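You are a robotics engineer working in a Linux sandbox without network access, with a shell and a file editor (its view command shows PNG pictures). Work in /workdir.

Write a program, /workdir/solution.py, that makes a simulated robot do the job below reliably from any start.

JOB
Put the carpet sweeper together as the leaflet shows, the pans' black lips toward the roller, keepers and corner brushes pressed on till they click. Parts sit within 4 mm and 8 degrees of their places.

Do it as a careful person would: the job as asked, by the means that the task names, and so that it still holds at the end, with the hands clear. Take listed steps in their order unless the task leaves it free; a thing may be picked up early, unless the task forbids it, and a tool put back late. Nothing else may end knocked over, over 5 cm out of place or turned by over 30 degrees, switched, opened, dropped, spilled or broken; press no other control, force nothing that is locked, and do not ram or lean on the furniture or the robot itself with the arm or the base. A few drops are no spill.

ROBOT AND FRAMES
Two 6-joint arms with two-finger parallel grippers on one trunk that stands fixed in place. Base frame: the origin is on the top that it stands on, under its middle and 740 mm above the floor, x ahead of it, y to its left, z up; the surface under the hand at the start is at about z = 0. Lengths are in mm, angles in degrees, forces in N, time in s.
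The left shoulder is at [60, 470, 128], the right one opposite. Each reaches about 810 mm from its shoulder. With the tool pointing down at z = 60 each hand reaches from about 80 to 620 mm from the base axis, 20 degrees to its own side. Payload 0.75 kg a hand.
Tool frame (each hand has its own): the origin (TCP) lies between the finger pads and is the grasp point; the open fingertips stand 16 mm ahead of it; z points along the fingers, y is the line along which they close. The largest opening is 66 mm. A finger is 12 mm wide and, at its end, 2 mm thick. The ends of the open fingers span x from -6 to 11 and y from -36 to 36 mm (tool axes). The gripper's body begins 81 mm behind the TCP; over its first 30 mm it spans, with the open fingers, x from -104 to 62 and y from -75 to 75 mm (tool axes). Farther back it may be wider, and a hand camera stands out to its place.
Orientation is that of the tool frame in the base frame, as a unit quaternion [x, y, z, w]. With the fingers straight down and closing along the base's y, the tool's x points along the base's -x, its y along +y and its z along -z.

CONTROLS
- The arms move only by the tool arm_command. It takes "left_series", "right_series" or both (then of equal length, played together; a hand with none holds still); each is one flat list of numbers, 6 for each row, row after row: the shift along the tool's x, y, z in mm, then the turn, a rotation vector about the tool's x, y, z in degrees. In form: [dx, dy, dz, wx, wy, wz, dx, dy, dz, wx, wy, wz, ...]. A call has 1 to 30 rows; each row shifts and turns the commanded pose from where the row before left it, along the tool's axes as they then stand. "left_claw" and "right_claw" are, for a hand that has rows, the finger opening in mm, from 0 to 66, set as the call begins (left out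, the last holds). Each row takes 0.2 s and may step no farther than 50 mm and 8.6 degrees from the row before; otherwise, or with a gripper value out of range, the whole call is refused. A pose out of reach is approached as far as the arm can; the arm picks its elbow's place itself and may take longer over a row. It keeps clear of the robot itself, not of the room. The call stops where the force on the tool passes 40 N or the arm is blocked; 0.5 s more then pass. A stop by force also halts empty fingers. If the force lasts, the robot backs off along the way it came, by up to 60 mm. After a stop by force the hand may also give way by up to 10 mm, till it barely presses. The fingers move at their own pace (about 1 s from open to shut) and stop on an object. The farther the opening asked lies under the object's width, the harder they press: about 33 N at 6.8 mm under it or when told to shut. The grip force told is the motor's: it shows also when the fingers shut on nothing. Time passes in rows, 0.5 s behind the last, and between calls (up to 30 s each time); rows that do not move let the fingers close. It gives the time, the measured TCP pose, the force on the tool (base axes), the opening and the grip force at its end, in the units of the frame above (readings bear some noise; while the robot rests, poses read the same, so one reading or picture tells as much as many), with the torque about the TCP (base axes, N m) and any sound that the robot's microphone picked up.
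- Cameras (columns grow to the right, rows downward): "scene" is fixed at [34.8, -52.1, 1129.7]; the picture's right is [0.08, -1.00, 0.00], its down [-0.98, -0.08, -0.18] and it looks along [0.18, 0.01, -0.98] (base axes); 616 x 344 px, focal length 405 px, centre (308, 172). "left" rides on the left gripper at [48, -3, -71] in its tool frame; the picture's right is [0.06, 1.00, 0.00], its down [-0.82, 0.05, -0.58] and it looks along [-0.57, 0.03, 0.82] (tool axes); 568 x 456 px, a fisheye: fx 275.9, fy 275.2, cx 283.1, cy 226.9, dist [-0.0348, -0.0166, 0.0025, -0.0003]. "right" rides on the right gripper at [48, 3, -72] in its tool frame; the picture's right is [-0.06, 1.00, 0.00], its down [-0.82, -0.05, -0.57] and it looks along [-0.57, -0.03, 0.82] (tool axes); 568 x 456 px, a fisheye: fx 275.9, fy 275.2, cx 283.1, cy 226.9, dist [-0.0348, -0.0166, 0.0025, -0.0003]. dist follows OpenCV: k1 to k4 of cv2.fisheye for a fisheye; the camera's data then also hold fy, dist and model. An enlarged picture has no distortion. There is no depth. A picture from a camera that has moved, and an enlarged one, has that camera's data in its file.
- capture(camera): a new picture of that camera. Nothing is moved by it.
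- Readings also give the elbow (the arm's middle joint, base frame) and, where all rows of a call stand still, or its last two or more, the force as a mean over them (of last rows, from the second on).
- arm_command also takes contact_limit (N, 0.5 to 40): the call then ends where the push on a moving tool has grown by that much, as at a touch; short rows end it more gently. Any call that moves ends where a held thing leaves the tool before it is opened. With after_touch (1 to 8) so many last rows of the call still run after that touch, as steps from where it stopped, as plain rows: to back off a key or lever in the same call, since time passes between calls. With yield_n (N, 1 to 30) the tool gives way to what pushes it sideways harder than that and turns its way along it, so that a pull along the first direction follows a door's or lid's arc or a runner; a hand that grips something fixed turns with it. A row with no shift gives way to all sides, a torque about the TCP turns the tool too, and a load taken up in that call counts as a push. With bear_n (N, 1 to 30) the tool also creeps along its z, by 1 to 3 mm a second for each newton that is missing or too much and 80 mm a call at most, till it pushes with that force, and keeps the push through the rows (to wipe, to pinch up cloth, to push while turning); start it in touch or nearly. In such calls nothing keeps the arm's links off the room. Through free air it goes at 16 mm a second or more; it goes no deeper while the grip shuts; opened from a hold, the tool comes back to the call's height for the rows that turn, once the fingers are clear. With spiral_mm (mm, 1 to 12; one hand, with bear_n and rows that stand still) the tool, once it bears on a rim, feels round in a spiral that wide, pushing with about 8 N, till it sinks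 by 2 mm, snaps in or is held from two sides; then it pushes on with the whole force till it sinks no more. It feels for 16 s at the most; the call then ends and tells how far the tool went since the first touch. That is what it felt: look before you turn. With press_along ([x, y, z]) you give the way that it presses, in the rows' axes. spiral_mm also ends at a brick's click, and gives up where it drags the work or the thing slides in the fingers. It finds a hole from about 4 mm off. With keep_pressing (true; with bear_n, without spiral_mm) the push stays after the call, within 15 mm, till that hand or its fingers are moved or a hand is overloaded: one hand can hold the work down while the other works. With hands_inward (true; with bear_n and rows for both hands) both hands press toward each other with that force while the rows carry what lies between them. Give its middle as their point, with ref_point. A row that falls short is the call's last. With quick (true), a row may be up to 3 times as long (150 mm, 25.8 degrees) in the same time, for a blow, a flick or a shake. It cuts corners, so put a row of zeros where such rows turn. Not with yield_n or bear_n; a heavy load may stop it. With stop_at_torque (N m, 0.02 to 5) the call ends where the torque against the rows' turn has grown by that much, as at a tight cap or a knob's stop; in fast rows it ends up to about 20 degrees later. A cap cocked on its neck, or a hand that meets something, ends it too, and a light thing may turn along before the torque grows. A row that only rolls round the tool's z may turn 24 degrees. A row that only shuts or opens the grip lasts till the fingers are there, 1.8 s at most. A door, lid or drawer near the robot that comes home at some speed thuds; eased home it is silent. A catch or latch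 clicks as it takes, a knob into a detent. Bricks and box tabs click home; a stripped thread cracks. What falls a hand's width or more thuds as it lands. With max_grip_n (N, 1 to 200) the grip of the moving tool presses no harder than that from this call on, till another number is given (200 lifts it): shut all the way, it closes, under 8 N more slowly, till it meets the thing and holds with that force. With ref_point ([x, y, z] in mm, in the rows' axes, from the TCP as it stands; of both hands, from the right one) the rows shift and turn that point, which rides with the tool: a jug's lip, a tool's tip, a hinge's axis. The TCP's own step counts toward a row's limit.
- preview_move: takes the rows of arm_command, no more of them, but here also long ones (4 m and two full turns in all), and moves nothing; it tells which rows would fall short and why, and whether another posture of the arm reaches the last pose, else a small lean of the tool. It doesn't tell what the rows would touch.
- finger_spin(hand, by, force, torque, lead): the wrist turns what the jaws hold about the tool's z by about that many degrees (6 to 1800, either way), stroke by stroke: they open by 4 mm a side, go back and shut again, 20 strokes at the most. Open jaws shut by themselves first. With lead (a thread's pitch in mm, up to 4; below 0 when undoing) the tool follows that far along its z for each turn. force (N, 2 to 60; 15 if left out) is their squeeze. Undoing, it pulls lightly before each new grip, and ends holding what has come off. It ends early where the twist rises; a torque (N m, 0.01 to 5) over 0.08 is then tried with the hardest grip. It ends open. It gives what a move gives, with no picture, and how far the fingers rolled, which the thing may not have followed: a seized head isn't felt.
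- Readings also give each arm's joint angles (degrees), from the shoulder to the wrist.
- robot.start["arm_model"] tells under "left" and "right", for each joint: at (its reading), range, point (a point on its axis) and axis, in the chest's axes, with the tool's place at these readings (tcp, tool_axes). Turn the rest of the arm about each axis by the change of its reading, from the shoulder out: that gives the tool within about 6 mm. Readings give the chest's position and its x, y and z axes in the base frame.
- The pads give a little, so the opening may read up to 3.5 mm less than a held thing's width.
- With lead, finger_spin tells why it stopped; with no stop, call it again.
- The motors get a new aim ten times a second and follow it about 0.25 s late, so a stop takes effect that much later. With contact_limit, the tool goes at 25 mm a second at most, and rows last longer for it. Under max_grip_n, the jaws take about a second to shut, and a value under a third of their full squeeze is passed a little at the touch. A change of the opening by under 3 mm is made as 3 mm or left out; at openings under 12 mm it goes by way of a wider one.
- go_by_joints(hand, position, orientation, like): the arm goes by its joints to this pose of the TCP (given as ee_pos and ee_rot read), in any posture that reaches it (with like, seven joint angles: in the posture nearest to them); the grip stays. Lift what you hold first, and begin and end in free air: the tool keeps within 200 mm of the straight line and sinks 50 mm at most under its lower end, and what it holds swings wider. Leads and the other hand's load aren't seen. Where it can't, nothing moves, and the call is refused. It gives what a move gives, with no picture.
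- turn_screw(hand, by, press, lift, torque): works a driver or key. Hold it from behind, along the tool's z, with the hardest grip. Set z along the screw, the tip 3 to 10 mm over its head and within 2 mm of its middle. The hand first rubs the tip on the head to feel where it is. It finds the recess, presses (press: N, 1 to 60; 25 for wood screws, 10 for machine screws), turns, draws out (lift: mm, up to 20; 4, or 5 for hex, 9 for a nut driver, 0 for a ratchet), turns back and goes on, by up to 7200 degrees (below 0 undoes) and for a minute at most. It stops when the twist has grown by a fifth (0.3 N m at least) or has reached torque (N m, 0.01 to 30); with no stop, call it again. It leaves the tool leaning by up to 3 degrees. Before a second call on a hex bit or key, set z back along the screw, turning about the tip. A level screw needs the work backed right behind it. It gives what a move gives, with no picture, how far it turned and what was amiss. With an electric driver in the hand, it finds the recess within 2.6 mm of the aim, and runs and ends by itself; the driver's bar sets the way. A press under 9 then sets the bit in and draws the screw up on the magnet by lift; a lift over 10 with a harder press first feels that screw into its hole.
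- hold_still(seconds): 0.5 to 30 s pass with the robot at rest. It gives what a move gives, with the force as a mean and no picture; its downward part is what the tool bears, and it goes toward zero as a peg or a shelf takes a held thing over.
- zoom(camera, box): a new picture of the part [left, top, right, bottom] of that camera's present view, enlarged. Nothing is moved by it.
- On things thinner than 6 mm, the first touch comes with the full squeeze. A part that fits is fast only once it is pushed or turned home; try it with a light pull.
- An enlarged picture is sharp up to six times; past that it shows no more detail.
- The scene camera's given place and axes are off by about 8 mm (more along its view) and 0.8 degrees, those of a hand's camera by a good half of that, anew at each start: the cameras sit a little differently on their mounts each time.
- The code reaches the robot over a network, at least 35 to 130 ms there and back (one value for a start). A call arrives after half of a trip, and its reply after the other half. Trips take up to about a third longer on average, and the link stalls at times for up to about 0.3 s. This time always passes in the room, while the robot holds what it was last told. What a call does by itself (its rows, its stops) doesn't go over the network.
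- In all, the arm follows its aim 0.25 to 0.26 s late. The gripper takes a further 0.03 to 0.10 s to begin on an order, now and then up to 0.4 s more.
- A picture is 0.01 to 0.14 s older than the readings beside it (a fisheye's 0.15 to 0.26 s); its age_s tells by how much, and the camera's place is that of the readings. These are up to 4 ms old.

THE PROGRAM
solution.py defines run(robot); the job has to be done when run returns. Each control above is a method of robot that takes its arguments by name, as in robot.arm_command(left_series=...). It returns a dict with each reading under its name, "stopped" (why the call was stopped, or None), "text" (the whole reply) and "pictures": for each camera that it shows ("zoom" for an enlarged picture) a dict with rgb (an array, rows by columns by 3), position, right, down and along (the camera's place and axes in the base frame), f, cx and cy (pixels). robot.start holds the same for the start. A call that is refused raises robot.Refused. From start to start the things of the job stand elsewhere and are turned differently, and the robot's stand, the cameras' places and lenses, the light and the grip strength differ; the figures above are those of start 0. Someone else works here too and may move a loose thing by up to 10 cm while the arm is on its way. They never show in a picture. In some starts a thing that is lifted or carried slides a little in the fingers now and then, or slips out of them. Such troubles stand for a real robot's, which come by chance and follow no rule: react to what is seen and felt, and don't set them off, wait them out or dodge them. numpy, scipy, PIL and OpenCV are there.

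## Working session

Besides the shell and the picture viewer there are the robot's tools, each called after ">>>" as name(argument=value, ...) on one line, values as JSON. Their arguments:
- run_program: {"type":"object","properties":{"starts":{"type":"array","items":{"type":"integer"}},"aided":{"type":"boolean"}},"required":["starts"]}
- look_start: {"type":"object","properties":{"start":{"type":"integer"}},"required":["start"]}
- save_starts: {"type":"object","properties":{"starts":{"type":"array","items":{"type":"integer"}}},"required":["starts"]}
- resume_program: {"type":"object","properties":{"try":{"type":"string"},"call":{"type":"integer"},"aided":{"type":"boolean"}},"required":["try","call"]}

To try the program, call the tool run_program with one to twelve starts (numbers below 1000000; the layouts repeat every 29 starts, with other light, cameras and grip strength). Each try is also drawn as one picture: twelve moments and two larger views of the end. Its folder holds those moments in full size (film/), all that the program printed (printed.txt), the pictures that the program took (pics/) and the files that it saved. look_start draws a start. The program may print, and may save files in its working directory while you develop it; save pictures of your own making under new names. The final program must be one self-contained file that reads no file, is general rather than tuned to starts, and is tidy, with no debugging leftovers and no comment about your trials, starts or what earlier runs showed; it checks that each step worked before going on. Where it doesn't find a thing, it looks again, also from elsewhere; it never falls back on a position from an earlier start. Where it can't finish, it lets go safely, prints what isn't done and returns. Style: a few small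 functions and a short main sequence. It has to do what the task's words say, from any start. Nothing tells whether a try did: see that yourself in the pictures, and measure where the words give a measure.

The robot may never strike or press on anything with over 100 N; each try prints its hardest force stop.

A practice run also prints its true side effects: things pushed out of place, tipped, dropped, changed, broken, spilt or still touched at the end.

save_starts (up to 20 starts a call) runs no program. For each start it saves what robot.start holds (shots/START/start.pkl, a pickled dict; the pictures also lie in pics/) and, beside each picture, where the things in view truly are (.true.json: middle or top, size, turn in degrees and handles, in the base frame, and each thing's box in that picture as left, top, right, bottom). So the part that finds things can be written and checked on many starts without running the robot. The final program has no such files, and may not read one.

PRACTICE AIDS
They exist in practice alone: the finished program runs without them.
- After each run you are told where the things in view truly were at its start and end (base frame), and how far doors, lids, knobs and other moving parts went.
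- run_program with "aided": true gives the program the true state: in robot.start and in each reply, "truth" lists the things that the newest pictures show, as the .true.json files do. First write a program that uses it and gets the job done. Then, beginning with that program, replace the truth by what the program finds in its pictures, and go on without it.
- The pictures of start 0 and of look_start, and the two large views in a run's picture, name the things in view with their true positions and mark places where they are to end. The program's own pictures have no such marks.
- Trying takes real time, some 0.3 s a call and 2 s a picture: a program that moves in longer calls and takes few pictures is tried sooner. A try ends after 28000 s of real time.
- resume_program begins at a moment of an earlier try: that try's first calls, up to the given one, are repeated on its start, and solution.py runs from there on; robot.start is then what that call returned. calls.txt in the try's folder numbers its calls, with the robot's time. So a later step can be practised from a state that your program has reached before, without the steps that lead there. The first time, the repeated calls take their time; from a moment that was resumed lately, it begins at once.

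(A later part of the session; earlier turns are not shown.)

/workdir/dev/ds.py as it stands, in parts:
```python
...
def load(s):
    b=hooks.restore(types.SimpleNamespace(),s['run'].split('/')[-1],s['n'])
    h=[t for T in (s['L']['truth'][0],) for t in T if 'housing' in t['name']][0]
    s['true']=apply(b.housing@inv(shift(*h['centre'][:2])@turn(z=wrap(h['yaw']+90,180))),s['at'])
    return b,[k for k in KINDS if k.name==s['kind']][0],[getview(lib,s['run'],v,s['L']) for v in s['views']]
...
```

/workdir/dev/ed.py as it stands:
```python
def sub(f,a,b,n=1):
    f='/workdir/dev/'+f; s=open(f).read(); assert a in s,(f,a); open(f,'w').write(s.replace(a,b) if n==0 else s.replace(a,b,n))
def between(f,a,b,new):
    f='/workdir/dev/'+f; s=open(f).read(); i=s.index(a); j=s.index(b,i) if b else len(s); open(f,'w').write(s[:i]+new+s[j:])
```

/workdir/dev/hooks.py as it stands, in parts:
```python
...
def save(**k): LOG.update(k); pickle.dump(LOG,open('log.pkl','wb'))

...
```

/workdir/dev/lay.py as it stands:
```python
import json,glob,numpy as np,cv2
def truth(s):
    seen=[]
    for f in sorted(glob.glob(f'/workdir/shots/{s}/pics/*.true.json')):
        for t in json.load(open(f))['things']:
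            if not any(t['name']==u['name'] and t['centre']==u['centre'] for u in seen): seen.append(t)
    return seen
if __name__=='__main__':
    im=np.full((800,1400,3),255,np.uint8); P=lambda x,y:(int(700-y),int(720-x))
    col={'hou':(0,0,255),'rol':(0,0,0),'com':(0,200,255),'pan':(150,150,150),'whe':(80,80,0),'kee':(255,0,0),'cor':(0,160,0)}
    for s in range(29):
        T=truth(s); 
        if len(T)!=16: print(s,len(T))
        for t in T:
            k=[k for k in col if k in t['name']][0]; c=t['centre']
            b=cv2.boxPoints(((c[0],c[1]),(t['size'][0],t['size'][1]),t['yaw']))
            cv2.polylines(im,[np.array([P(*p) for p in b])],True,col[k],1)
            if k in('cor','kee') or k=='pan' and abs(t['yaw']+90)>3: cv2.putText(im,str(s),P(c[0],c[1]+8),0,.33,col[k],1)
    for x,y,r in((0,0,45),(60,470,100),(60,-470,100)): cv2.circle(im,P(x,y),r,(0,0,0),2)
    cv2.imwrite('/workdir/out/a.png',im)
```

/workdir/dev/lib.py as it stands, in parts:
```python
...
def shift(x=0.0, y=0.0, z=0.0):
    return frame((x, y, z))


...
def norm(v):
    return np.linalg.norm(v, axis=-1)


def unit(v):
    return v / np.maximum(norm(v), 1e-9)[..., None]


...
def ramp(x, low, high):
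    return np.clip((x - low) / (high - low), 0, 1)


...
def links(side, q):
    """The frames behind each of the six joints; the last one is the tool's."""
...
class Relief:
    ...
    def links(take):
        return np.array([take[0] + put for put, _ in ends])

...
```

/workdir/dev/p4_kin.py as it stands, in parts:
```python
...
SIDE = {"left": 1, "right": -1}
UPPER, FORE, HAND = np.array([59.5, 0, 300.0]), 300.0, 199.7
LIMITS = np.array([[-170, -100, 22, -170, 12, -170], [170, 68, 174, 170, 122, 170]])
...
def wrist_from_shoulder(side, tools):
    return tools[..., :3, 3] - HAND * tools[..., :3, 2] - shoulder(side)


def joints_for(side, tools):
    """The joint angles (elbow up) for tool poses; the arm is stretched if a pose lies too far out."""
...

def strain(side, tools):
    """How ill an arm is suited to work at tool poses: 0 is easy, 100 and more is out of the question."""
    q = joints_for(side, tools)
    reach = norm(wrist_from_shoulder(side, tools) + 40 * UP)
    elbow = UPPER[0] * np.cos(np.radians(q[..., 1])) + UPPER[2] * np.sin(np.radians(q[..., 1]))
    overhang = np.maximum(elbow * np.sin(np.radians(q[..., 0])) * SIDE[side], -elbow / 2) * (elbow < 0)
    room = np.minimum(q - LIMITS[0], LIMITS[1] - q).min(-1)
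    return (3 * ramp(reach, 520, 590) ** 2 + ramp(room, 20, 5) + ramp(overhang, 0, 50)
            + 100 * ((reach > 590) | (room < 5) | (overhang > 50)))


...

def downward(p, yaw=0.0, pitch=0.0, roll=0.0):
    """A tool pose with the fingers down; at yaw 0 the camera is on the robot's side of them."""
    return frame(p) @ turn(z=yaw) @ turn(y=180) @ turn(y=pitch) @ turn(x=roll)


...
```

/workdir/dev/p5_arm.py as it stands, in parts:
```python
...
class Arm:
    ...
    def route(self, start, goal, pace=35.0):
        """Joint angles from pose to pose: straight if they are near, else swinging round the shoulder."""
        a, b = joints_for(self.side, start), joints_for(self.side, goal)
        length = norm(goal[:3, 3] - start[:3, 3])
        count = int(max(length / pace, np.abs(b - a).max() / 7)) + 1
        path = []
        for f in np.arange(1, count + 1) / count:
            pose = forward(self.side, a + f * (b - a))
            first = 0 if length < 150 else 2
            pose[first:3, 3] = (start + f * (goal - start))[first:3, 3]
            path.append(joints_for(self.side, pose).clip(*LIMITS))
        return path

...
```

```bash
cd /workdir/dev; cat p3_vision.py; cat final.py hooks.py devdriver.py
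```

```text
# ---------------------------------------------------------------- pictures

WOOD = np.array([0.14, -0.23])  # log red / green and log blue / green of the table top


def ramp(x, low, high):
    return np.clip((x - low) / (high - low), 0, 1)


class Picture:
    """Maps of how much each pixel has of a colour; the table's wood tells the colour cast."""

    def __init__(self, rgb):
        self.smooth = cv2.GaussianBlur(rgb.astype(np.float32), (0, 0), 0.8)
        log = np.log(self.smooth + 4)
        a, b, self.light = log[..., 0] - log[..., 1], log[..., 2] - log[..., 1], log[..., 1]
        wood = (self.light > 4.6) & (self.smooth.max(2) < 250) & (a > 0) & (a < 0.3) & (b < -0.12) & (b > -0.45)
        self.a, self.b, self.cast, self.maps, self.wood_share = a, b, np.zeros(2), {}, wood.mean()
        if wood.any():
            self.balance(np.array([np.median(a[wood]), np.median(b[wood])]) - WOOD)

    def balance(self, cast):
        self.a += self.cast[0] - cast[0]
        self.b += self.cast[1] - cast[1]
        self.cast = cast

    def colour(self, name):
        if name not in self.maps:
            self.maps[name] = self.colour_map(name).astype(np.float32)
        return self.maps[name]

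    def colour_map(self, name):
        a, b, light = self.a, self.b, self.light
        if name == "red":
            return ramp(a + 0.6 * b, 0.08, 0.3)
        if name == "yellow":
            return ramp(-b - 0.8 * a, 0.2, 0.4) * ramp(light, 4.0, 4.5) * ramp(a, -0.15, -0.05)
        if name == "blue":
            return ramp(b - a, 0.3, 0.6)
        if name == "olive":
            return ramp(-b - 1.5 * a, 0.08, 0.19) * ramp(-b, 0, 0.1)
        if name == "green":
            return ramp(-a, 0.15, 0.35) * ramp(a - b, -0.6, -0.45)
        if name == "white":
            return ramp(light, 4.6, 5.5) * ramp(np.hypot(a, b), 0.2, 0.1)
        if name == "wood":
            return ramp(np.hypot(a - WOOD[0], b - WOOD[1]), 0.16, 0.08) * ramp(light, 4.2, 4.6)
        if name == "bristles":
            return cv2.morphologyEx(self.colour("dark"), cv2.MORPH_CLOSE, np.ones((7, 7)))
        return ramp(light, 5.0, 3.9) * ramp(a, 0.5, 0.25)


class View(Picture):
    """A picture with its camera; `hidden` lists what is known to stand in the way."""

    def __init__(self, picture):
        super().__init__(picture["rgb"])
        self.rgb, self.tone, self.hidden = picture["rgb"], self.smooth + 25, []
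        self.size = np.array(self.rgb.shape[1::-1])
        self.f = np.array([picture["f"], picture.get("fy", picture["f"])])
        self.centre = np.array([picture["cx"], picture["cy"]]) - 0.5
        self.dist = picture.get("dist")
        u, _, v = np.linalg.svd(np.array([picture["right"], picture["down"], picture["along"]]).T)
        self.pose = frame(picture["position"], u @ v)

    def moved(self, change):
        view = copy.copy(self)
        view.pose, view.hidden = change @ self.pose, [(shape, change @ at, margin) for shape, at, margin in self.hidden]
        return view

    def project(self, points):
        """Pixels of points given in the camera's own axes."""
        if self.dist is None:
            return points[:, :2] / np.maximum(points[:, 2:], 1) * self.f + self.centre
        r = np.maximum(norm(points[:, :2]), 1e-9)
        angle = np.arctan2(r, points[:, 2])
        bent = np.minimum(angle, 1.4)
        radius = angle * np.polyval([*self.dist[::-1], 1], bent ** 2)
        return points[:, :2] * (radius / r)[:, None] * self.f + self.centre

    def pixels(self, points):
        return self.project(apply(inv(self.pose), points))

    def rays(self, pixels):
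        """Directions in the base frame in which pixels look."""
        xy = (np.asarray(pixels, float) - self.centre) / self.f
        if self.dist is None:
            return unit(np.c_[xy, np.ones(len(xy))]) @ self.pose[:3, :3].T
        angle = radius = norm(xy)
        for _ in range(6):
            angle = radius / np.polyval([*self.dist[::-1], 1], np.minimum(angle, 1.4) ** 2)
        return np.c_[unit(xy) * np.sin(angle)[:, None], np.cos(angle)] @ self.pose[:3, :3].T

    def on_level(self, pixels, z):
        rays, eye = self.rays(pixels), self.pose[:3, 3]
        return eye + rays * ((z - eye[2]) / np.minimum(rays[:, 2], -1e-3))[:, None]

    def shows(self, pixels, border=4):
        inside = ((pixels > border) & (pixels < self.size - 1 - border)).all(1)
        return inside if self.dist is None else inside & (norm(pixels - self.centre) < 280 - border)


def sample(image, pixels):
    pixels = pixels.astype(np.float32)
    return cv2.remap(image, pixels[..., 0], pixels[..., 1], cv2.INTER_LINEAR, borderMode=cv2.BORDER_REPLICATE)


# ---------------------------------------------------------------- fitting a shape to pictures

class Edges:
    """Those edge points of a shape at a pose that a view shows, and how they move with the pose."""

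    def __init__(self, shape, pose, view, others):
        self.view = view
        eye = apply(inv(pose), view.pose[:3, 3])
        sight = unit(eye - shape.p)
        face_a, face_b = (sight * shape.a).sum(1), (sight * shape.b).sum(1)
        keep = np.where(shape.sharp, np.maximum(face_a, face_b) > 0.08, face_a * face_b < 0)
        keep &= view.shows(view.pixels(apply(pose, shape.p))) & ~(shape.marked & (norm(eye) > 235))
        i = np.flatnonzero(keep)
        i = i[::len(i) // 900 + 1]
        i = i[~shape.hides(shape.p[i], eye)]
        for other, at, margin in others + view.hidden:
            i = i[~other.hides(apply(inv(at) @ pose, shape.p[i]), apply(inv(at), view.pose[:3, 3]), margin)]
        self.points, self.colour = shape.p[i], shape.colour[i]
        self.crease = np.minimum(face_a[i], face_b[i]) > 0.08
        up = pose[2, :3]
        a_leads = np.where(self.crease, (shape.a[i] - shape.b[i]) @ up > 0, face_a[i] > face_b[i])[:, None]
        main, second = np.where(a_leads, shape.a[i], shape.b[i]), np.where(a_leads, shape.b[i], shape.a[i])
        self.lit = self.crease & ((main - second) @ up > 0.45) | shape.marked[i]
        outward = unit(np.cross(shape.t[i], sight[i]))
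        along_main = main * (main * second).sum(1)[:, None] - second
        outward *= -np.sign((outward * along_main).sum(1))[:, None]
        self.outline = ~shape.hides(self.points + 1.5 * outward - 400 * sight[i], eye, colours=self.colour)
        self.fuzz = np.where(self.colour == "bristles", 4, 1)
        self.trust = min(1, 100 / max(len(i), 1)) / self.fuzz ** 2
        self.move(pose)
        along = unit(view.pixels(apply(pose, self.points + 0.1 * shape.t[i])) - self.px)
        self.normal = along[:, ::-1] * [1, -1]
        out = view.pixels(apply(pose, self.points + 0.1 * outward)) - self.px
        self.normal *= np.sign((self.normal * out).sum(1))[:, None]

    def move(self, pose):
        to_camera = inv(self.view.pose) @ pose
        self.px = self.view.project(apply(to_camera, self.points))
        moved = [self.view.project(apply(to_camera @ nudge, self.points)) for nudge in NUDGES]
        self.flow = (np.stack(moved, -1) - self.px[..., None]) / 0.01

    def across(self):
        return np.einsum("nk,nkj->nj", self.normal, self.flow)

    def outline_score(self, changes, blur):
        """For each change of pose, how well the shape's colours end along its outline."""
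        total = np.zeros(len(changes))
        chosen = np.flatnonzero(self.outline)
        chosen = chosen[::len(chosen) // 150 + 1]
        for name in set(self.colour[chosen]) - {"rubber", "steel"}:
            i = chosen[self.colour[chosen] == name]
            key = name, blur
            if key not in self.view.maps:
                self.view.maps[key] = cv2.GaussianBlur(self.view.colour(name), (0, 0), blur)
            px = self.px[i] + np.einsum("nkj,mj->mnk", self.flow[i], changes, optimize=True)
            gap = self.normal[i] * blur
            total += (sample(self.view.maps[key], px - gap) - sample(self.view.maps[key], px + gap)).sum(1)
        return total / max(len(chosen), 1)

    def find_steps(self, reach):
        """Along each normal: where the picture changes as that edge would make it, and how clearly."""
        self.offsets = np.arange(-reach - 2, reach + 2.1, 0.5)
        line = self.px[:, None] + self.normal[:, None] * self.offsets[:, None]
        side = self.normal[:, None, ::-1] * [1.5, -1.5]
        tone = sum(sample(self.view.tone, line + k * side) for k in (-1, 0, 1)) / 3
        change = np.gradient(tone, axis=1) * 2
        rise, steep = norm(change), norm(change / tone)
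        member = np.ones_like(steep)
        for name in set(self.colour) - {"rubber", "steel"}:
            member[self.colour == name] = sample(self.view.colour(name), line[self.colour == name])
        inner, outer = np.roll(member, 3, 1), np.roll(member, -3, 1)
        weight = steep / (steep + 0.06) * ramp(steep, 0.015, 0.035) * (0.3 + 0.7 * ramp(inner, 0, 0.6))
        weight *= np.where(self.outline[:, None] & (inner < outer - 0.05), 0.2, 1)
        weight *= np.where(self.lit[:, None] & (change.sum(2) > 0), 0.3, 1)
        before, after = np.roll(rise, 1, 1), np.roll(rise, -1, 1)
        self.weight = weight * (rise >= before) * (rise > after) * (np.abs(self.offsets) <= reach)
        self.place = self.offsets + 0.25 * (before - after) / np.minimum(before - 2 * rise + after, -1e-6)

    def step_score(self, changes, blur):
        near = np.exp(-0.5 * ((self.offsets[:, None] - self.offsets) / blur) ** 2).astype(np.float32)
        i = np.arange(len(self.px))[::len(self.px) // 300 + 1]
        table = (self.weight[i, None, :] * near).max(2) / self.fuzz[i, None] ** 2
        index = np.rint((changes @ self.across()[i].T - self.offsets[0]) * 2).astype(int)
        return table[np.arange(len(i)), index.clip(0, len(self.offsets) - 1)].mean(1)

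    def nearest_steps(self, change, width):
        miss = (self.place - (self.across() @ change)[:, None]) / self.fuzz[:, None]
        weight = self.weight * np.exp(-0.5 * (miss / width) ** 2)
        rows, best = np.arange(len(miss)), weight.argmax(1)
        return self.place[rows, best], weight[rows, best]


BIAS = 0.5
NUDGES = [step(0.01 * v) for v in np.eye(6)]


def search(score, edge_sets, mean, spread, prior, blurs):
    """Narrows a cloud of pose changes down on the best score; the picture is blurred to match the cloud."""
    across = np.vstack([e.across() for e in edge_sets])
    cov = np.diag(spread ** 2)
    for _ in range(8):
        cloud = RNG.multivariate_normal(mean, cov, 500, method="eigh")
        width = np.sqrt(np.median(np.einsum("ni,ij,nj->n", across, cov, across)))
        blur = min(blurs, key=lambda b: abs(np.log(2.5 * b / max(width, 0.1))))
        value = sum(score(e, cloud, blur) for e in edge_sets) - 0.004 * (((cloud - prior[0]) / prior[1]) ** 2).sum(1)
        best = cloud[np.argsort(-value)[:40]]
        mean, cov = best.mean(0), 0.85 * np.cov(best.T) + 0.15 * cov
    return mean


def fit(shape, guess, spread, views, others=(), rough=True):
    """The pose near the guess at which the shape matches the views, and the share of its edges that are found.

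    The spread tells how far the guess may be off, along and about the shape's axes."""
    spread, others, pose = np.asarray(spread, float), list(others), guess

    def look():
        return [e for e in (Edges(shape, pose, view, others) for view in views) if len(e.px) >= 8]

    for scale in (1.0, 0.4) if rough else ():
        sets = [e for e in look() if e.outline.sum() >= 8]
        if sets:
            prior = unstep(inv(pose) @ guess), spread
            pose = pose @ step(search(Edges.outline_score, sets, np.zeros(6), scale * spread, prior, (1.5, 3, 6, 12)))
    for reach in (7, 3):
        sets = look()
        if not sets:
            return guess, 0.0
        for e in sets:
            e.find_steps(reach)
        back, change = unstep(inv(pose) @ guess), np.zeros(6)
        across = np.vstack([e.across() for e in sets])
        if reach > 3:
            cloud = np.minimum(spread, 2.5 / np.sqrt((across ** 2).mean(0) + 1e-9))
            change = search(Edges.step_score, sets, change, cloud, (back, spread), (0.7, 1.2, 2))
        # Glare and blur make a thing look fatter or thinner; that is solved for as well, lest it pass for distance.
        across = np.c_[across, np.concatenate([e.outline * e.fuzz for e in sets])]
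        trust, firmness = np.concatenate([e.trust for e in sets]), np.r_[spread, BIAS] ** -2
        for width in (1.5, 1.2, 1.0, 0.8, 0.8):
            place, weight = map(np.concatenate, zip(*[e.nearest_steps(change, width) for e in sets]))
            weighted = across.T * weight * trust
            change = np.linalg.solve(weighted @ across + np.diag(firmness), weighted @ place + np.r_[back, 0] * firmness)[:6]
        pose = pose @ step(change)
    return pose, float((weight > 0.15).sum() / max(len(weight), 20))
"""Builds the single-file program from the parts, without the debugging lines."""
import glob,re,sys
src=''.join(open(f).read() for f in sorted(glob.glob('/workdir/dev/p[0-9]_*.py')))
out=[]
for l in src.split('\n'):
    if l.strip()=='DEBUG=0': continue
    if l.strip().startswith('if DEBUG'):
        if out[-1].strip().startswith('except') : out.append(l[:len(l)-len(l.lstrip())]+'pass#X')
        continue
    if out and out[-1].endswith('pass#X'):
        ind=len(out[-1])-len(out[-1].lstrip())
        if l.strip() and len(l)-len(l.lstrip())==ind: out.pop()
        else: out[-1]=out[-1][:-2]
    out.append(l)
open(sys.argv[1] if len(sys.argv)>1 else '/workdir/solution.py','w').write('\n'.join(out))
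"""dev only: numbers the pictures, logs fits and truth."""
import sys,pickle,time
sys.path.insert(0,'/workdir/dev')
import numpy as np
np.set_printoptions(precision=2,suppress=True,linewidth=200)
LOG=dict(views={},fits=[],truth={},calls=[],notes=[])
class Tap:
    def __init__(s,robot): s._r=robot; s.n=0; s.start=robot.start; s.Refused=robot.Refused; s.mark(robot.start); s.last=robot.start
    def mark(s,r):
        for k,p in r.get('pictures',{}).items(): p['id']=f'{s.n:03d}_{k}'
        if r.get('truth'): LOG['truth'][s.n]=r['truth']
    def __getattr__(s,name):
        f=getattr(s._r,name)
        def call(**k):
            r=f(**k); s.n+=1; s.mark(r)
            LOG['calls'].append((s.n,name,{a:b for a,b in k.items() if 'series' not in a},{a:b for a,b in r.items() if a not in('pictures','truth')}))
            if 'time' in r: s.last=r
            return r
        return call
def install(lib,robot):
    tap=Tap(robot); init=lib.View.__init__; fit=lib.fit; LOG['tap']=None
    def vinit(v,p,*a): init(v,p,*a); v.id=p.get('id')
    lib.View.__init__=vinit
    def name(sh):
        for k,v in vars(lib).items():
            if v is sh: return k
            if getattr(v,'shape',None) is sh: return k
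                for kk,vv in v.items():
                    if vv is sh or getattr(vv,'shape',None) is sh: return kk
    def lfit(shape,guess,spread,views,*a,**k):
        T,q=fit(shape,guess,spread,views,*a,**k)
        LOG['fits'].append(dict(n=tap.n,shape=name(shape),guess=guess,spread=spread,pose=T,share=q,views=[(v.id,v.pose,getattr(v,'tool',None),getattr(v,'opening',None),v.cast) for v in views]))
        return T,q
    lib.fit=lfit
    if hasattr(lib,'Arm'):
        pv=lib.Arm.place_view
        def lpv(a,v):
            r=pv(a,v); LOG['views'][v.id]=dict(pose=v.pose,tool=v.tool,opening=v.opening,cast=v.cast,q=v.read_joints,side=a.side); return r
        lib.Arm.place_view=lpv
        sd=lib.Arm.send
        def lsd(a,*x,**k):
            sd(a,*x,**k); LOG.setdefault('cmd',[]).append((tap.n,a.side,a.command,a.read_pose(),a.reading[a.side+'_force'],a.reading[a.side+'_torque']))
        lib.Arm.send=lsd
    return tap
def save(**k): LOG.update(k); pickle.dump(LOG,open('log.pkl','wb'))

class _P(pickle.Pickler):
    def persistent_id(s,o):
        import lib
        if isinstance(o,Tap): return 'robot'
        if isinstance(o,lib.Kind): return o.name
def checkpoint(bench):
    with open(f'ck_{bench.robot.n}.pkl','wb') as f: _P(f).dump(bench)
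def restore(robot,run,n):
    import lib,glob
    class U(pickle.Unpickler):
        def persistent_load(s,k): return robot if k=='robot' else [x for x in lib.KINDS if x.name==k][0]
    robot.n=n; b=U(open(f'/workdir/runs/{run}/ck_{n}.pkl','rb')).load()
    return b
def drive(lib,robot,job=None):
    import traceback
    robot=install(lib,robot); sys.stdout=open('out.txt','w',1); benches=[]; init=lib.Bench.__init__
    def binit(b,r): init(b,r); benches.append(b)
    lib.Bench.__init__=binit
    try:
        if job: job(robot,benches)
        else: lib.run(robot)
    except Exception: traceback.print_exc(file=sys.stdout)
    bench=benches[0]; save(H=bench.housing,arms={h:(a.offsets,a.mount,a.camera) for h,a in bench.arms.items()}); sys.stdout=sys.__stdout__
    print(''.join(l.replace('; trying again','')[:80].rstrip()+'\n' for l in open('out.txt') if 'again' in l or l.startswith(('Stopped','Not done','The sw','Trace')) or 'Error' in l)[-1100:],robot.n,'calls')
def practise_drops(lib,plan,seed=0):
    """dev only: lets the n-th final carry of a kind fall on the way, to practise the recovery. plan: {(kind name, n): share of the way}"""
    count={}; insert=lib.insert
    def my_insert(bench,arm,seat):
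        name=arm.load.kind.name; count[name]=count.get(name,0)+1; f=plan.get((name,count[name]))
        if f is None: return insert(bench,arm,seat)
        follow=arm.follow
        def cut(path,**k):
            del arm.follow; n=max(1,min(int(len(path)*f),len(path)-1)); print('DROP',name,bench.robot.n)
            follow(path[:n],learn=False); follow(path[n-1:n+1],learn=False,opening=66); arm.set_fingers(0)
            raise lib.Setback('dropped for practice')
        arm.follow=cut; lib.carry(bench,arm,bench.housing@lib.shift(z=60)@seat)
    lib.insert=my_insert
import sys; sys.path.insert(0,'/workdir/dev')
import hooks,lib
lib.DEBUG=1; lib.checkpoint=hooks.checkpoint
def run(robot):
    hooks.drive(lib,robot)
```

```bash
cd /workdir/dev; export OMP_NUM_THREADS=1 OPENBLAS_NUM_THREADS=1; cat > t80.py <<'E'
import pickle,numpy as np,sys
np.set_printoptions(precision=1,suppress=True,linewidth=200)
L=pickle.load(open('/workdir/runs/033_start6/log.pkl','rb'))
calls=L['calls']
for i,(n,name,k,r) in enumerate(calls):
    if r.get('stopped') and 'blocked' in r['stopped']:
        for (n,name,k,r) in calls[i-3:i+3]:
            print(n,name,r.get('stopped'),[ (s, r.get(s+'_ee_pos'), r.get(s+'_joint angles'), r.get(s+'_elbow')) for s in ('right',)] )
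        print()
E
python t80.py; ls /workdir/runs/033_start6/pics | wc -l; du -sh /workdir/runs; df -h /workdir
```

```text
715 capture None [('right', None, None, None)]
716 arm_command None [('right', [13.7, -136.7, 152.1], [119.3, -9.4, 0.0, 124.5, -44.2, 61.7, -85.4], [55.2, -461.9, 434.2])]
717 capture None [('right', None, None, None)]
718 arm_command stopped in row 10 (right hand): the arm was blocked (upper arm on something outside); the commanded pose is now the measured one [('right', [153.0, -168.8, 168.7], [84.0, -22.4, 0.0, 129.4, -23.6, 50.1, -133.3], [54.0, -528.9, 427.9])]
719 go_by_joints None [('right', [153.7, -169.9, 167.1], [84.0, -22.3, 0.0, 129.5, -23.7, 50.2, -133.1], [54.0, -527.9, 428.1])]
720 arm_command stopped in row 7 (right hand): the arm was blocked (upper arm on something outside); the commanded pose is now the measured one [('right', [184.2, -187.9, 173.5], [77.1, -21.9, 0.0, 126.8, -20.6, 55.6, -118.5], [46.8, -524.9, 429.1])]

717 capture None [('right', None, None, None)]
718 arm_command stopped in row 10 (right hand): the arm was blocked (upper arm on something outside); the commanded pose is now the measured one [('right', [153.0, -168.8, 168.7], [84.0, -22.4, 0.0, 129.4, -23.6, 50.1, -133.3], [54.0, -528.9, 427.9])]
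719 go_by_joints None [('right', [153.7, -169.9, 167.1], [84.0, -22.3, 0.0, 129.5, -23.7, 50.2, -133.1], [54.0, -527.9, 428.1])]
720 arm_command stopped in row 7 (right hand): the arm was blocked (upper arm on something outside); the commanded pose is now the measured one [('right', [184.2, -187.9, 173.5], [77.1, -21.9, 0.0, 126.8, -20.6, 55.6, -118.5], [46.8, -524.9, 429.1])]
721 go_by_joints None [('right', [183.7, -188.7, 171.9], [77.1, -21.8, 0.0, 126.9, -20.5, 55.7, -118.7], [46.8, -524.9, 429.1])]
722 arm_command None [('right', [306.1, -427.2, 233.0], [11.3, -22.7, 0.0, 111.8, -1.7, 87.9, -19.2], [0.0, -481.9, 428.1])]

960 arm_command None [('right', [111.2, -153.8, 168.7], [101.0, -12.5, 0.0, 122.1, -37.0, 66.8, -74.3], [60.9, -477.1, 434.2])]
961 arm_command None [('right', [20.7, -137.1, 150.9], [117.8, -10.2, 0.0, 125.5, -44.1, 60.4, -86.5], [57.9, -465.0, 434.0])]
962 capture None [('right', None, None, None)]
963 arm_command stopped in row 10 (right hand): the arm was blocked (upper arm on something outside); the commanded pose is now the measured one [('right', [148.1, -167.6, 171.1], [85.0, -22.5, 0.0, 128.9, -23.5, 50.8, -131.7], [55.0, -528.8, 428.0])]
964 go_by_joints None [('right', [147.4, -168.2, 169.2], [85.2, -22.3, 0.0, 129.1, -23.5, 50.9, -131.7], [55.0, -528.8, 428.0])]
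965 arm_command stopped in row 8 (right hand): the arm was blocked; the commanded pose is now the measured one [('right', [181.0, -187.2, 176.1], [77.5, -21.9, 0.0, 126.0, -20.0, 56.7, -116.3], [48.0, -525.1, 429.0])]

962 capture None [('right', None, None, None)]
963 arm_command stopped in row 10 (right hand): the arm was blocked (upper arm on something outside); the commanded pose is now the measured one [('right', [148.1, -167.6, 171.1], [85.0, -22.5, 0.0, 128.9, -23.5, 50.8, -131.7], [55.0, -528.8, 428.0])]
964 go_by_joints None [('right', [147.4, -168.2, 169.2], [85.2, -22.3, 0.0, 129.1, -23.5, 50.9, -131.7], [55.0, -528.8, 428.0])]
965 arm_command stopped in row 8 (right hand): the arm was blocked; the commanded pose is now the measured one [('right', [181.0, -187.2, 176.1], [77.5, -21.9, 0.0, 126.0, -20.0, 56.7, -116.3], [48.0, -525.1, 429.0])]
966 go_by_joints None [('right', [180.5, -187.5, 174.6], [77.6, -21.8, 0.0, 126.2, -20.0, 56.6, -116.3], [48.0, -525.1, 429.0])]

740
3.9G	/workdir/runs
Filesystem      Size  Used Avail Use% Mounted on
/dev/vda        252G  5.5G   76G   7% /
```

```bash
cd /workdir; ls shots | tr '\n' ' '; ls shots/6 shots/6/pics 2>/dev/null; ls runs/033_start6 | grep -v ck_; grep -l "blocked" runs/*/out.txt runs/*/printed.txt 2>/dev/null
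```

```text
0 1 10 11 12 13 14 15 16 17 18 19 2 20 21 22 23 24 25 26 27 28 29 3 30 31 32 33 34 35 36 37 38 39 4 5 6 7 8 9 shots/6:
pics
start.pkl

shots/6/pics:
000_left.json
000_left.png
000_left.true.json
000_right.json
000_right.png
000_right.true.json
000_scene.json
000_scene.png
000_scene.true.json
calls.txt
film
film.png
log.pkl
out.txt
pics
printed.txt
solution.py
runs/020_start24/out.txt
runs/030_start10/out.txt
runs/033_start6/out.txt
runs/016_start0/printed.txt
runs/033_start6/printed.txt
```

```bash
cd /workdir; grep -n -B3 -A3 "blocked" runs/020_start24/out.txt runs/030_start10/out.txt | cut -c1-220; python -c "
from PIL import Image
a=Image.open('shots/6/pics/000_scene.png'); b=Image.open('shots/6/pics/000_right.png')
c=Image.new('RGB',(616*2+568,688)); c.paste(a.resize((1232,688))); c.paste(b,(1232,0)); c.save('dev/out/a.png')"
```

```text
runs/020_start24/out.txt-451-    ~~^^^^^^^^^^
runs/020_start24/out.txt-452-  File "/workdir/dev/lib.py", line 680, in send
runs/020_start24/out.txt-453-    raise Setback(reason)
runs/020_start24/out.txt:454:lib.Setback: stopped in row 8 (right hand): the arm was blocked (forearm on something outside); the commanded pose is now the measured one
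--
runs/030_start10/out.txt-69-  grip 20.1 32.0 [ 0.   0.5  0.4 -0.2  0.2  0.1]
runs/030_start10/out.txt-70-SAMPLE corner brush [357. -94.  98.] [365.0, -155.0, 15.0] 176.0 86
runs/030_start10/out.txt-71- plan right 6 cost 0.3 0.3 0.0 to [171. -47.  48.   0.   0.  -7.]
runs/030_start10/out.txt:72:skip corner brush stopped in row 14 (right hand): the arm was blocked; the commanded pose is now the measured one
runs/030_start10/out.txt-73- plan right 8 cost 1.5 3.3 0.0 to [196. 173.  49.   0.   0.  -7.]
runs/030_start10/out.txt-74-  way up 0.79 34
runs/030_start10/out.txt-75-  way up 0.73 8Traceback (most recent call last):
  File "<string>", line 4, in <module>
    c=Image.new('RGB',(616*2+568,688)); c.paste(a.resize((1232,688))); c.paste(b,(1232,0)); c.save('dev/out/a.png')
                                                                                            ~~~~~~^^^^^^^^^^^^^^^^^
    fp = builtins.open(filename, "w+b")
FileNotFoundError: [Errno 2] No such file or directory: 'dev/out/a.png'
```

View /workdir/dev/out/a.png

```text
The path /workdir/dev/out/a.png does not exist. Please provide a valid path.
```

```bash
cd /workdir; ls; python -c "
from PIL import Image
a=Image.open('shots/6/pics/000_scene.png'); b=Image.open('shots/6/pics/000_right.png')
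c=Image.new('RGB',(616*2+568,688)); c.paste(a.resize((1232,688))); c.paste(b,(1232,0)); c.save('out/a.png')"; cat > dev/t81.py <<'E'
import pickle,numpy as np,sys,glob
for f in ['020_start24','030_start10']:
  L=pickle.load(open(f'/workdir/runs/{f}/log.pkl','rb'))
  calls=L['calls']
  for i,(n,name,k,r) in enumerate(calls):
    if r.get('stopped') and 'blocked' in r['stopped']:
        print(f,n,name,r.get('stopped'),[ (s, r.get(s+'_ee_pos'), r.get(s+'_joint angles'), r.get(s+'_elbow')) for s in ('right',)] )
E
cd dev; python t81.py
```

```text
dev
out
pics
runs
shots
solution.py
start0
020_start24 698 arm_command stopped in row 8 (right hand): the arm was blocked (forearm on something outside); the commanded pose is now the measured one [('right', [-127.8, -575.1, 261.6], [-105.4, -13.4, 0.0, 125.8, -57.6, 114.9, -56.4], [63.1, -458.9, 434.0])]
030_start10 244 arm_command stopped in row 14 (right hand): the arm was blocked; the commanded pose is now the measured one [('right', [106.5, -274.3, 158.6], [84.8, -20.9, 0.0, 125.8, -8.2, 86.6, -35.4], [54.9, -521.0, 429.9])]
```

View /workdir/out/a.png

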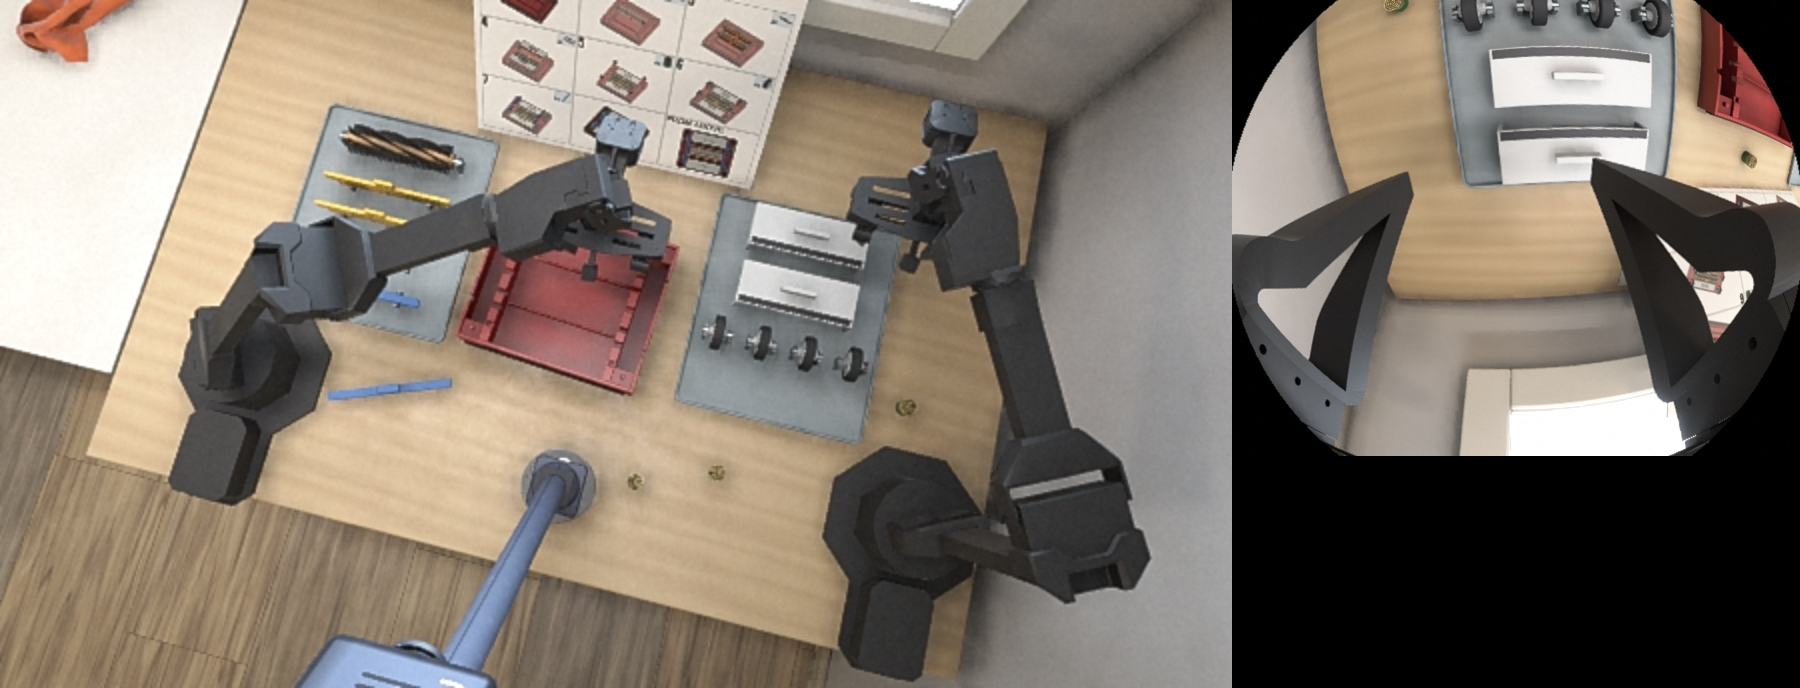

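```bash
cd /workdir/dev; export OMP_NUM_THREADS=1 OPENBLAS_NUM_THREADS=1; cat > t82.py <<'E'
import pickle,numpy as np,sys,glob
for f in sorted(glob.glob('/workdir/runs/0[23]*/log.pkl')):
  try: L=pickle.load(open(f,'rb'))
  except Exception as e: continue
  c=[r for n,name,k,r in L['calls'] if 'right_elbow' in r]
  if not c: continue
  l=np.array([r['left_elbow'] for r in c]); r_=np.array([r['right_elbow'] for r in c])
  print(f.split('/')[3], len(c), 'left out',(l[:,1].max()-470).round(),'back',(60-l[:,0].min()).round(),' right out',(-r_[:,1].min()-470).round(),'back',(60-r_[:,0].min()).round())
E
python t82.py; cat t19.py
```

```text
020_start0 310 left out 2.0 back 61.0  right out 64.0 back 63.0
020_start1 516 left out 0.0 back 63.0  right out 51.0 back 64.0
020_start11 815 left out 6.0 back 62.0  right out 12.0 back 62.0
020_start24 499 left out 1.0 back 61.0  right out 14.0 back 105.0
020_start5 444 left out 3.0 back 64.0  right out 2.0 back 63.0
020_start7 295 left out 1.0 back 61.0  right out 1.0 back 63.0
021_start1 27 left out 0.0 back 63.0  right out -1.0 back 59.0
024_start116 41 left out 2.0 back 61.0  right out 5.0 back 61.0
024_start117 41 left out 0.0 back 62.0  right out 0.0 back 63.0
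024_start118 41 left out 2.0 back 63.0  right out 0.0 back 62.0
024_start119 41 left out 1.0 back 62.0  right out 0.0 back 62.0
024_start120 41 left out 0.0 back 62.0  right out 29.0 back 69.0
024_start121 41 left out 0.0 back 62.0  right out 5.0 back 62.0
024_start122 41 left out 0.0 back 63.0  right out 1.0 back 62.0
024_start123 41 left out 0.0 back 61.0  right out 0.0 back 61.0
025_start13 437 left out 1.0 back 66.0  right out 41.0 back 67.0
025_start17 506 left out 1.0 back 63.0  right out 45.0 back 62.0
025_start2 1664 left out 18.0 back 62.0  right out 29.0 back 62.0
025_start20 533 left out 4.0 back 61.0  right out 13.0 back 63.0
025_start23 443 left out 1.0 back 60.0  right out 42.0 back 62.0
025_start28 476 left out 7.0 back 68.0  right out 18.0 back 61.0
025_start3 730 left out 3.0 back 62.0  right out 23.0 back 63.0
025_start9 916 left out 4.0 back 63.0  right out 42.0 back 62.0
026_start17 509 left out 2.0 back 64.0  right out 29.0 back 62.0
027_start2 654 left out 2.0 back 60.0  right out 26.0 back 63.0
027_start28 552 left out 26.0 back 62.0  right out 16.0 back 61.0
027_start3 456 left out 37.0 back 71.0  right out 19.0 back 62.0
027_start53 511 left out 2.0 back 62.0  right out 26.0 back 70.0
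027_start63 487 left out 9.0 back 61.0  right out 21.0 back 63.0
027_start65 566 left out 0.0 back 62.0  right out 11.0 back 62.0
027_start69 414 left out 27.0 back 61.0  right out 21.0 back 64.0
027_start9 529 left out 0.0 back 62.0  right out 92.0 back 61.0
028_start2 560 left out 70.0 back 61.0  right out 46.0 back 63.0
028_start4 445 left out 31.0 back 63.0  right out 58.0 back 62.0
028_start9 631 left out 56.0 back 62.0  right out 46.0 back 61.0
029_start38 280 left out 16.0 back 60.0  right out 13.0 back 61.0
029_start6 341 left out 12.0 back 61.0  right out 9.0 back 61.0
030_start10 283 left out 29.0 back 61.0  right out 51.0 back 62.0
030_start15 316 left out 2.0 back 61.0  right out 36.0 back 91.0
030_start8 315 left out 36.0 back 62.0  right out 23.0 back 63.0
031_start12 289 left out 23.0 back 63.0  right out 22.0 back 62.0
031_start27 284 left out 0.0 back 61.0  right out 42.0 back 96.0
033_start38 674 left out 71.0 back 61.0  right out 54.0 back 61.0
033_start6 599 left out 70.0 back 98.0  right out 59.0 back 62.0
# offline planning over all layouts
import lib,aid,time,sys
from lib import *
from lay import truth
np.set_printoptions(precision=1,suppress=True,linewidth=200)
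for s in map(int,sys.argv[1:]):
    b=Bench.__new__(Bench); T=truth(s); h=[t for t in T if 'housing' in t['name']][0]; b.housing=shift(*h['centre'][:2])@turn(z=h['yaw']+90); b.parts=[]; b.leaflet=shift(*min([t for t in T if "wheel" in t["name"]],key=lambda t:-t["centre"][1])["centre"][:2]+np.array([222,209]))
    b.wood=np.ones((EXTENT/CELL).astype(int),bool); r=[t for t in T if 'roller' in t['name']][0]['centre']
    for y0 in (r[1]-135,r[1]-750): b.wood[int((r[0]-270+120)/2):,int((y0+740)/2):int((y0+1010)/2)]=0
    for t in T:
        k=aid.kind_of(t)
        if k: b.parts.append(Part(k,shift(*t['centre'])@turn(z={KEEPER:t['yaw'],BRUSH:0}.get(k,t['yaw']+90))))
        if k is KEEPER and t['centre'][2]<8: b.parts[-1].pose=b.parts[-1].pose@turn(y=90*(1 if s==3 else -1))
        if k is KEEPER and t['tilt']>150: b.parts[-1].pose=b.parts[-1].pose@turn(y=180)
        if k is KEEPER and t['tilt']==72: b.parts[-1].pose=b.parts[-1].pose@turn(y=72)
    t0=time.time(); out=[]
    for kind in KINDS:
        out.append('| '+kind.name[:2])
        for seat in range(len(kind.seats)):
            for k in range(4):
                try: leg=plan(b,kind,seat,[])
                except Setback as e: out.append('FAIL'); break
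                tl=[round(np.degrees(np.arccos(-min(1,max(-1,(P@leg.grip.tool)[2,2]))))) for P in (leg.part.pose,leg.goal)]
                leg.part.pose=leg.landing; out.append(f"{leg.side[0].upper()}{tl[0] if tl[0]==tl[1] else '%d/%d'%tuple(tl)}"+('*'*(leg.grip.cost>0))+('' if leg.final else '>'))
                if leg.final: leg.part.seat=seat; break
    print(s,' '.join(out).replace('> ','>'),round(time.time()-t0))
```

```bash
cd /workdir/dev; export OMP_NUM_THREADS=1 OPENBLAS_NUM_THREADS=1; cat > t83.py <<'E'
import pickle,numpy as np,sys,glob
from lay import truth
import lib
from lib import *
np.set_printoptions(precision=1,suppress=True,linewidth=200)
sh={}
for s in range(29):
    T=truth(s); w=min([t for t in T if "wheel" in t["name"]],key=lambda t:-t["centre"][1])["centre"][:2]; sh[s]=w
print({s:[round(a) for a in w] for s,w in sh.items()})
for f in sorted(glob.glob('/workdir/runs/0[23]*/log.pkl')):
  try: L=pickle.load(open(f,'rb')); off=L['arms']['right'][0]
  except Exception as e: continue
  s=int(f.split('start')[1].split('/')[0])%29
  c=[r for n,name,k,r in L['calls'] if 'right_elbow' in r]
  def ov(r):
      q=np.array(r['right_joint angles'])[[0,1,3,4,5,6]]+off
      return -links('right',q)[2][1,3]-470
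  o=np.array([ov(r) for r in c]); b=[round(ov(r)) for r in c if 'blocked' in (r.get('stopped') or '')]
  if o.max()>30 or b: print(f.split('/')[3], s, 'wheel y',round(sh[s][1]), 'max',o.max().round(), 'blocked',b, off[:2])
E
python t83.py
```

```text
{0: [309, -214], 1: [309, -214], 2: [309, -214], 3: [309, -214], 4: [309, -214], 5: [309, -214], 6: [259, -164], 7: [309, -164], 8: [309, -214], 9: [309, -214], 10: [259, -164], 11: [309, -314], 12: [309, -214], 13: [309, -314], 14: [309, -164], 15: [309, -314], 16: [309, -214], 17: [259, -264], 18: [309, -214], 19: [259, -164], 20: [309, -214], 21: [309, -214], 22: [309, -214], 23: [309, -164], 24: [282, -304], 25: [259, -164], 26: [259, -164], 27: [309, -314], 28: [309, -164]}
020_start0 0 wheel y -214 max 63.0 blocked [] [0.4 0.2]
020_start1 1 wheel y -214 max 51.0 blocked [] [1.8 0.1]
020_start24 24 wheel y -304 max 14.0 blocked [-11] [-1.1 -0.1]
025_start13 13 wheel y -314 max 37.0 blocked [] [2.8 1. ]
025_start17 17 wheel y -264 max 46.0 blocked [] [-1.4 -0.4]
025_start23 23 wheel y -164 max 44.0 blocked [] [ 0.5 -0.6]
025_start9 9 wheel y -214 max 46.0 blocked [] [-0.9 -1.1]
027_start9 9 wheel y -214 max 95.0 blocked [] [-0.8 -1. ]
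028_start2 2 wheel y -214 max 47.0 blocked [] [ 0.4 -0.3]
028_start4 4 wheel y -214 max 61.0 blocked [] [-1.4 -0.9]
028_start9 9 wheel y -214 max 50.0 blocked [] [-0.9 -1. ]
030_start10 10 wheel y -164 max 55.0 blocked [55] [-1.1 -0.7]
030_start15 15 wheel y -314 max 37.0 blocked [] [-0.1 -0.2]
031_start27 27 wheel y -314 max 43.0 blocked [] [ 0.6 -0.3]
033_start38 9 wheel y -214 max 58.0 blocked [] [-0.9 -0.9]
033_start6 6 wheel y -164 max 61.0 blocked [60, 56, 61, 56] [-0.2 -0.2]
```

```bash
cd /workdir/dev; mkdir -p bak/c7; cp p*_*.py bak/c7/; cat ed.py; cat build.sh; python - <<'E'
from ed import *
sub('p4_kin.py','''def strain(side, tools):
''','''def overhang(side, q):
    """How far the elbow stands out beside or behind the shoulder, where a wall may be; 1 is as far as it may."""
    elbow = UPPER[0] * np.cos(np.radians(q[..., 1])) + UPPER[2] * np.sin(np.radians(q[..., 1]))
    return np.maximum(elbow * np.sin(np.radians(q[..., 0])) * SIDE[side] / 45, -elbow / 100) * (elbow < 0)


def strain(side, tools):
''')
between('p4_kin.py','''    elbow = UPPER[0] * np.cos(np.radians(q[..., 1])) + UPPER[2] * np.sin(np.radians(q[..., 1]))
    overhang =''','''def downward(''','''    room, out = np.minimum(q - LIMITS[0], LIMITS[1] - q).min(-1), overhang(side, q)
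    return 3 * ramp(reach, 520, 590) ** 2 + ramp(room, 20, 5) + out + 100 * ((reach > 590) | (room < 5) | (out > 0.9))


def within_reach(side, tool, reach=580):
    """The pose, moved towards the shoulder or away from it as far as the arm needs it."""
    while norm(wrist := wrist_from_shoulder(side, tool)) > reach:
        tool = shift(*-3 * unit(wrist[:2])) @ tool
    while overhang(side, joints_for(side, tool)) > 1:
        tool = shift(*3 * unit(wrist[:2])) @ tool
    return tool


''')
sub('p5_arm.py','path.append(joints_for(self.side, pose).clip(*LIMITS))','path.append(joints_for(self.side, within_reach(self.side, pose, 598)).clip(*LIMITS))')
E
sed -n 38,72p p4_kin.py
```

```text
def sub(f,a,b,n=1):
    f='/workdir/dev/'+f; s=open(f).read(); assert a in s,(f,a); open(f,'w').write(s.replace(a,b) if n==0 else s.replace(a,b,n))
def between(f,a,b,new):
    f='/workdir/dev/'+f; s=open(f).read(); i=s.index(a); j=s.index(b,i) if b else len(s); open(f,'w').write(s[:i]+new+s[j:])
#!/bin/bash
cd /workdir/dev; cat p[0-9]_*.py > lib.py
    slope = np.arctan2(out, z) - np.arctan2(FORE * np.sin(bend), upper + FORE * np.cos(bend)) + bend
    swing = np.arctan2(y, x)
    along = np.stack([np.cos(swing) * np.sin(slope), np.sin(swing) * np.sin(slope), np.cos(slope)], -1)
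    across = np.stack([-np.sin(swing), np.cos(swing), 0 * swing], -1)
    R = np.stack([np.cross(across, along), across, along], -2) @ tools[..., :3, :3]
    return np.degrees(np.stack([swing, slope - bend - crank, bend + crank, np.arctan2(R[..., 1, 2], R[..., 0, 2]),
                                np.arccos(R[..., 2, 2].clip(-1, 1)), np.arctan2(R[..., 2, 1], -R[..., 2, 0])], -1))


def overhang(side, q):
    """How far the elbow stands out beside or behind the shoulder, where a wall may be; 1 is as far as it may."""
    elbow = UPPER[0] * np.cos(np.radians(q[..., 1])) + UPPER[2] * np.sin(np.radians(q[..., 1]))
    return np.maximum(elbow * np.sin(np.radians(q[..., 0])) * SIDE[side] / 45, -elbow / 100) * (elbow < 0)


def strain(side, tools):
    """How ill an arm is suited to work at tool poses: 0 is easy, 100 and more is out of the question."""
    q = joints_for(side, tools)
    reach = norm(wrist_from_shoulder(side, tools) + 40 * UP)
    room, out = np.minimum(q - LIMITS[0], LIMITS[1] - q).min(-1), overhang(side, q)
    return 3 * ramp(reach, 520, 590) ** 2 + ramp(room, 20, 5) + out + 100 * ((reach > 590) | (room < 5) | (out > 0.9))


def within_reach(side, tool, reach=580):
    """The pose, moved towards the shoulder or away from it as far as the arm needs it."""
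    while norm(wrist := wrist_from_shoulder(side, tool)) > reach:
        tool = shift(*-3 * unit(wrist[:2])) @ tool
    while overhang(side, joints_for(side, tool)) > 1:
        tool = shift(*3 * unit(wrist[:2])) @ tool
    return tool


def downward(p, yaw=0.0, pitch=0.0, roll=0.0):
    """A tool pose with the fingers down; at yaw 0 the camera is on the robot's side of them."""
    return frame(p) @ turn(z=yaw) @ turn(y=180) @ turn(y=pitch) @ turn(x=roll)
```

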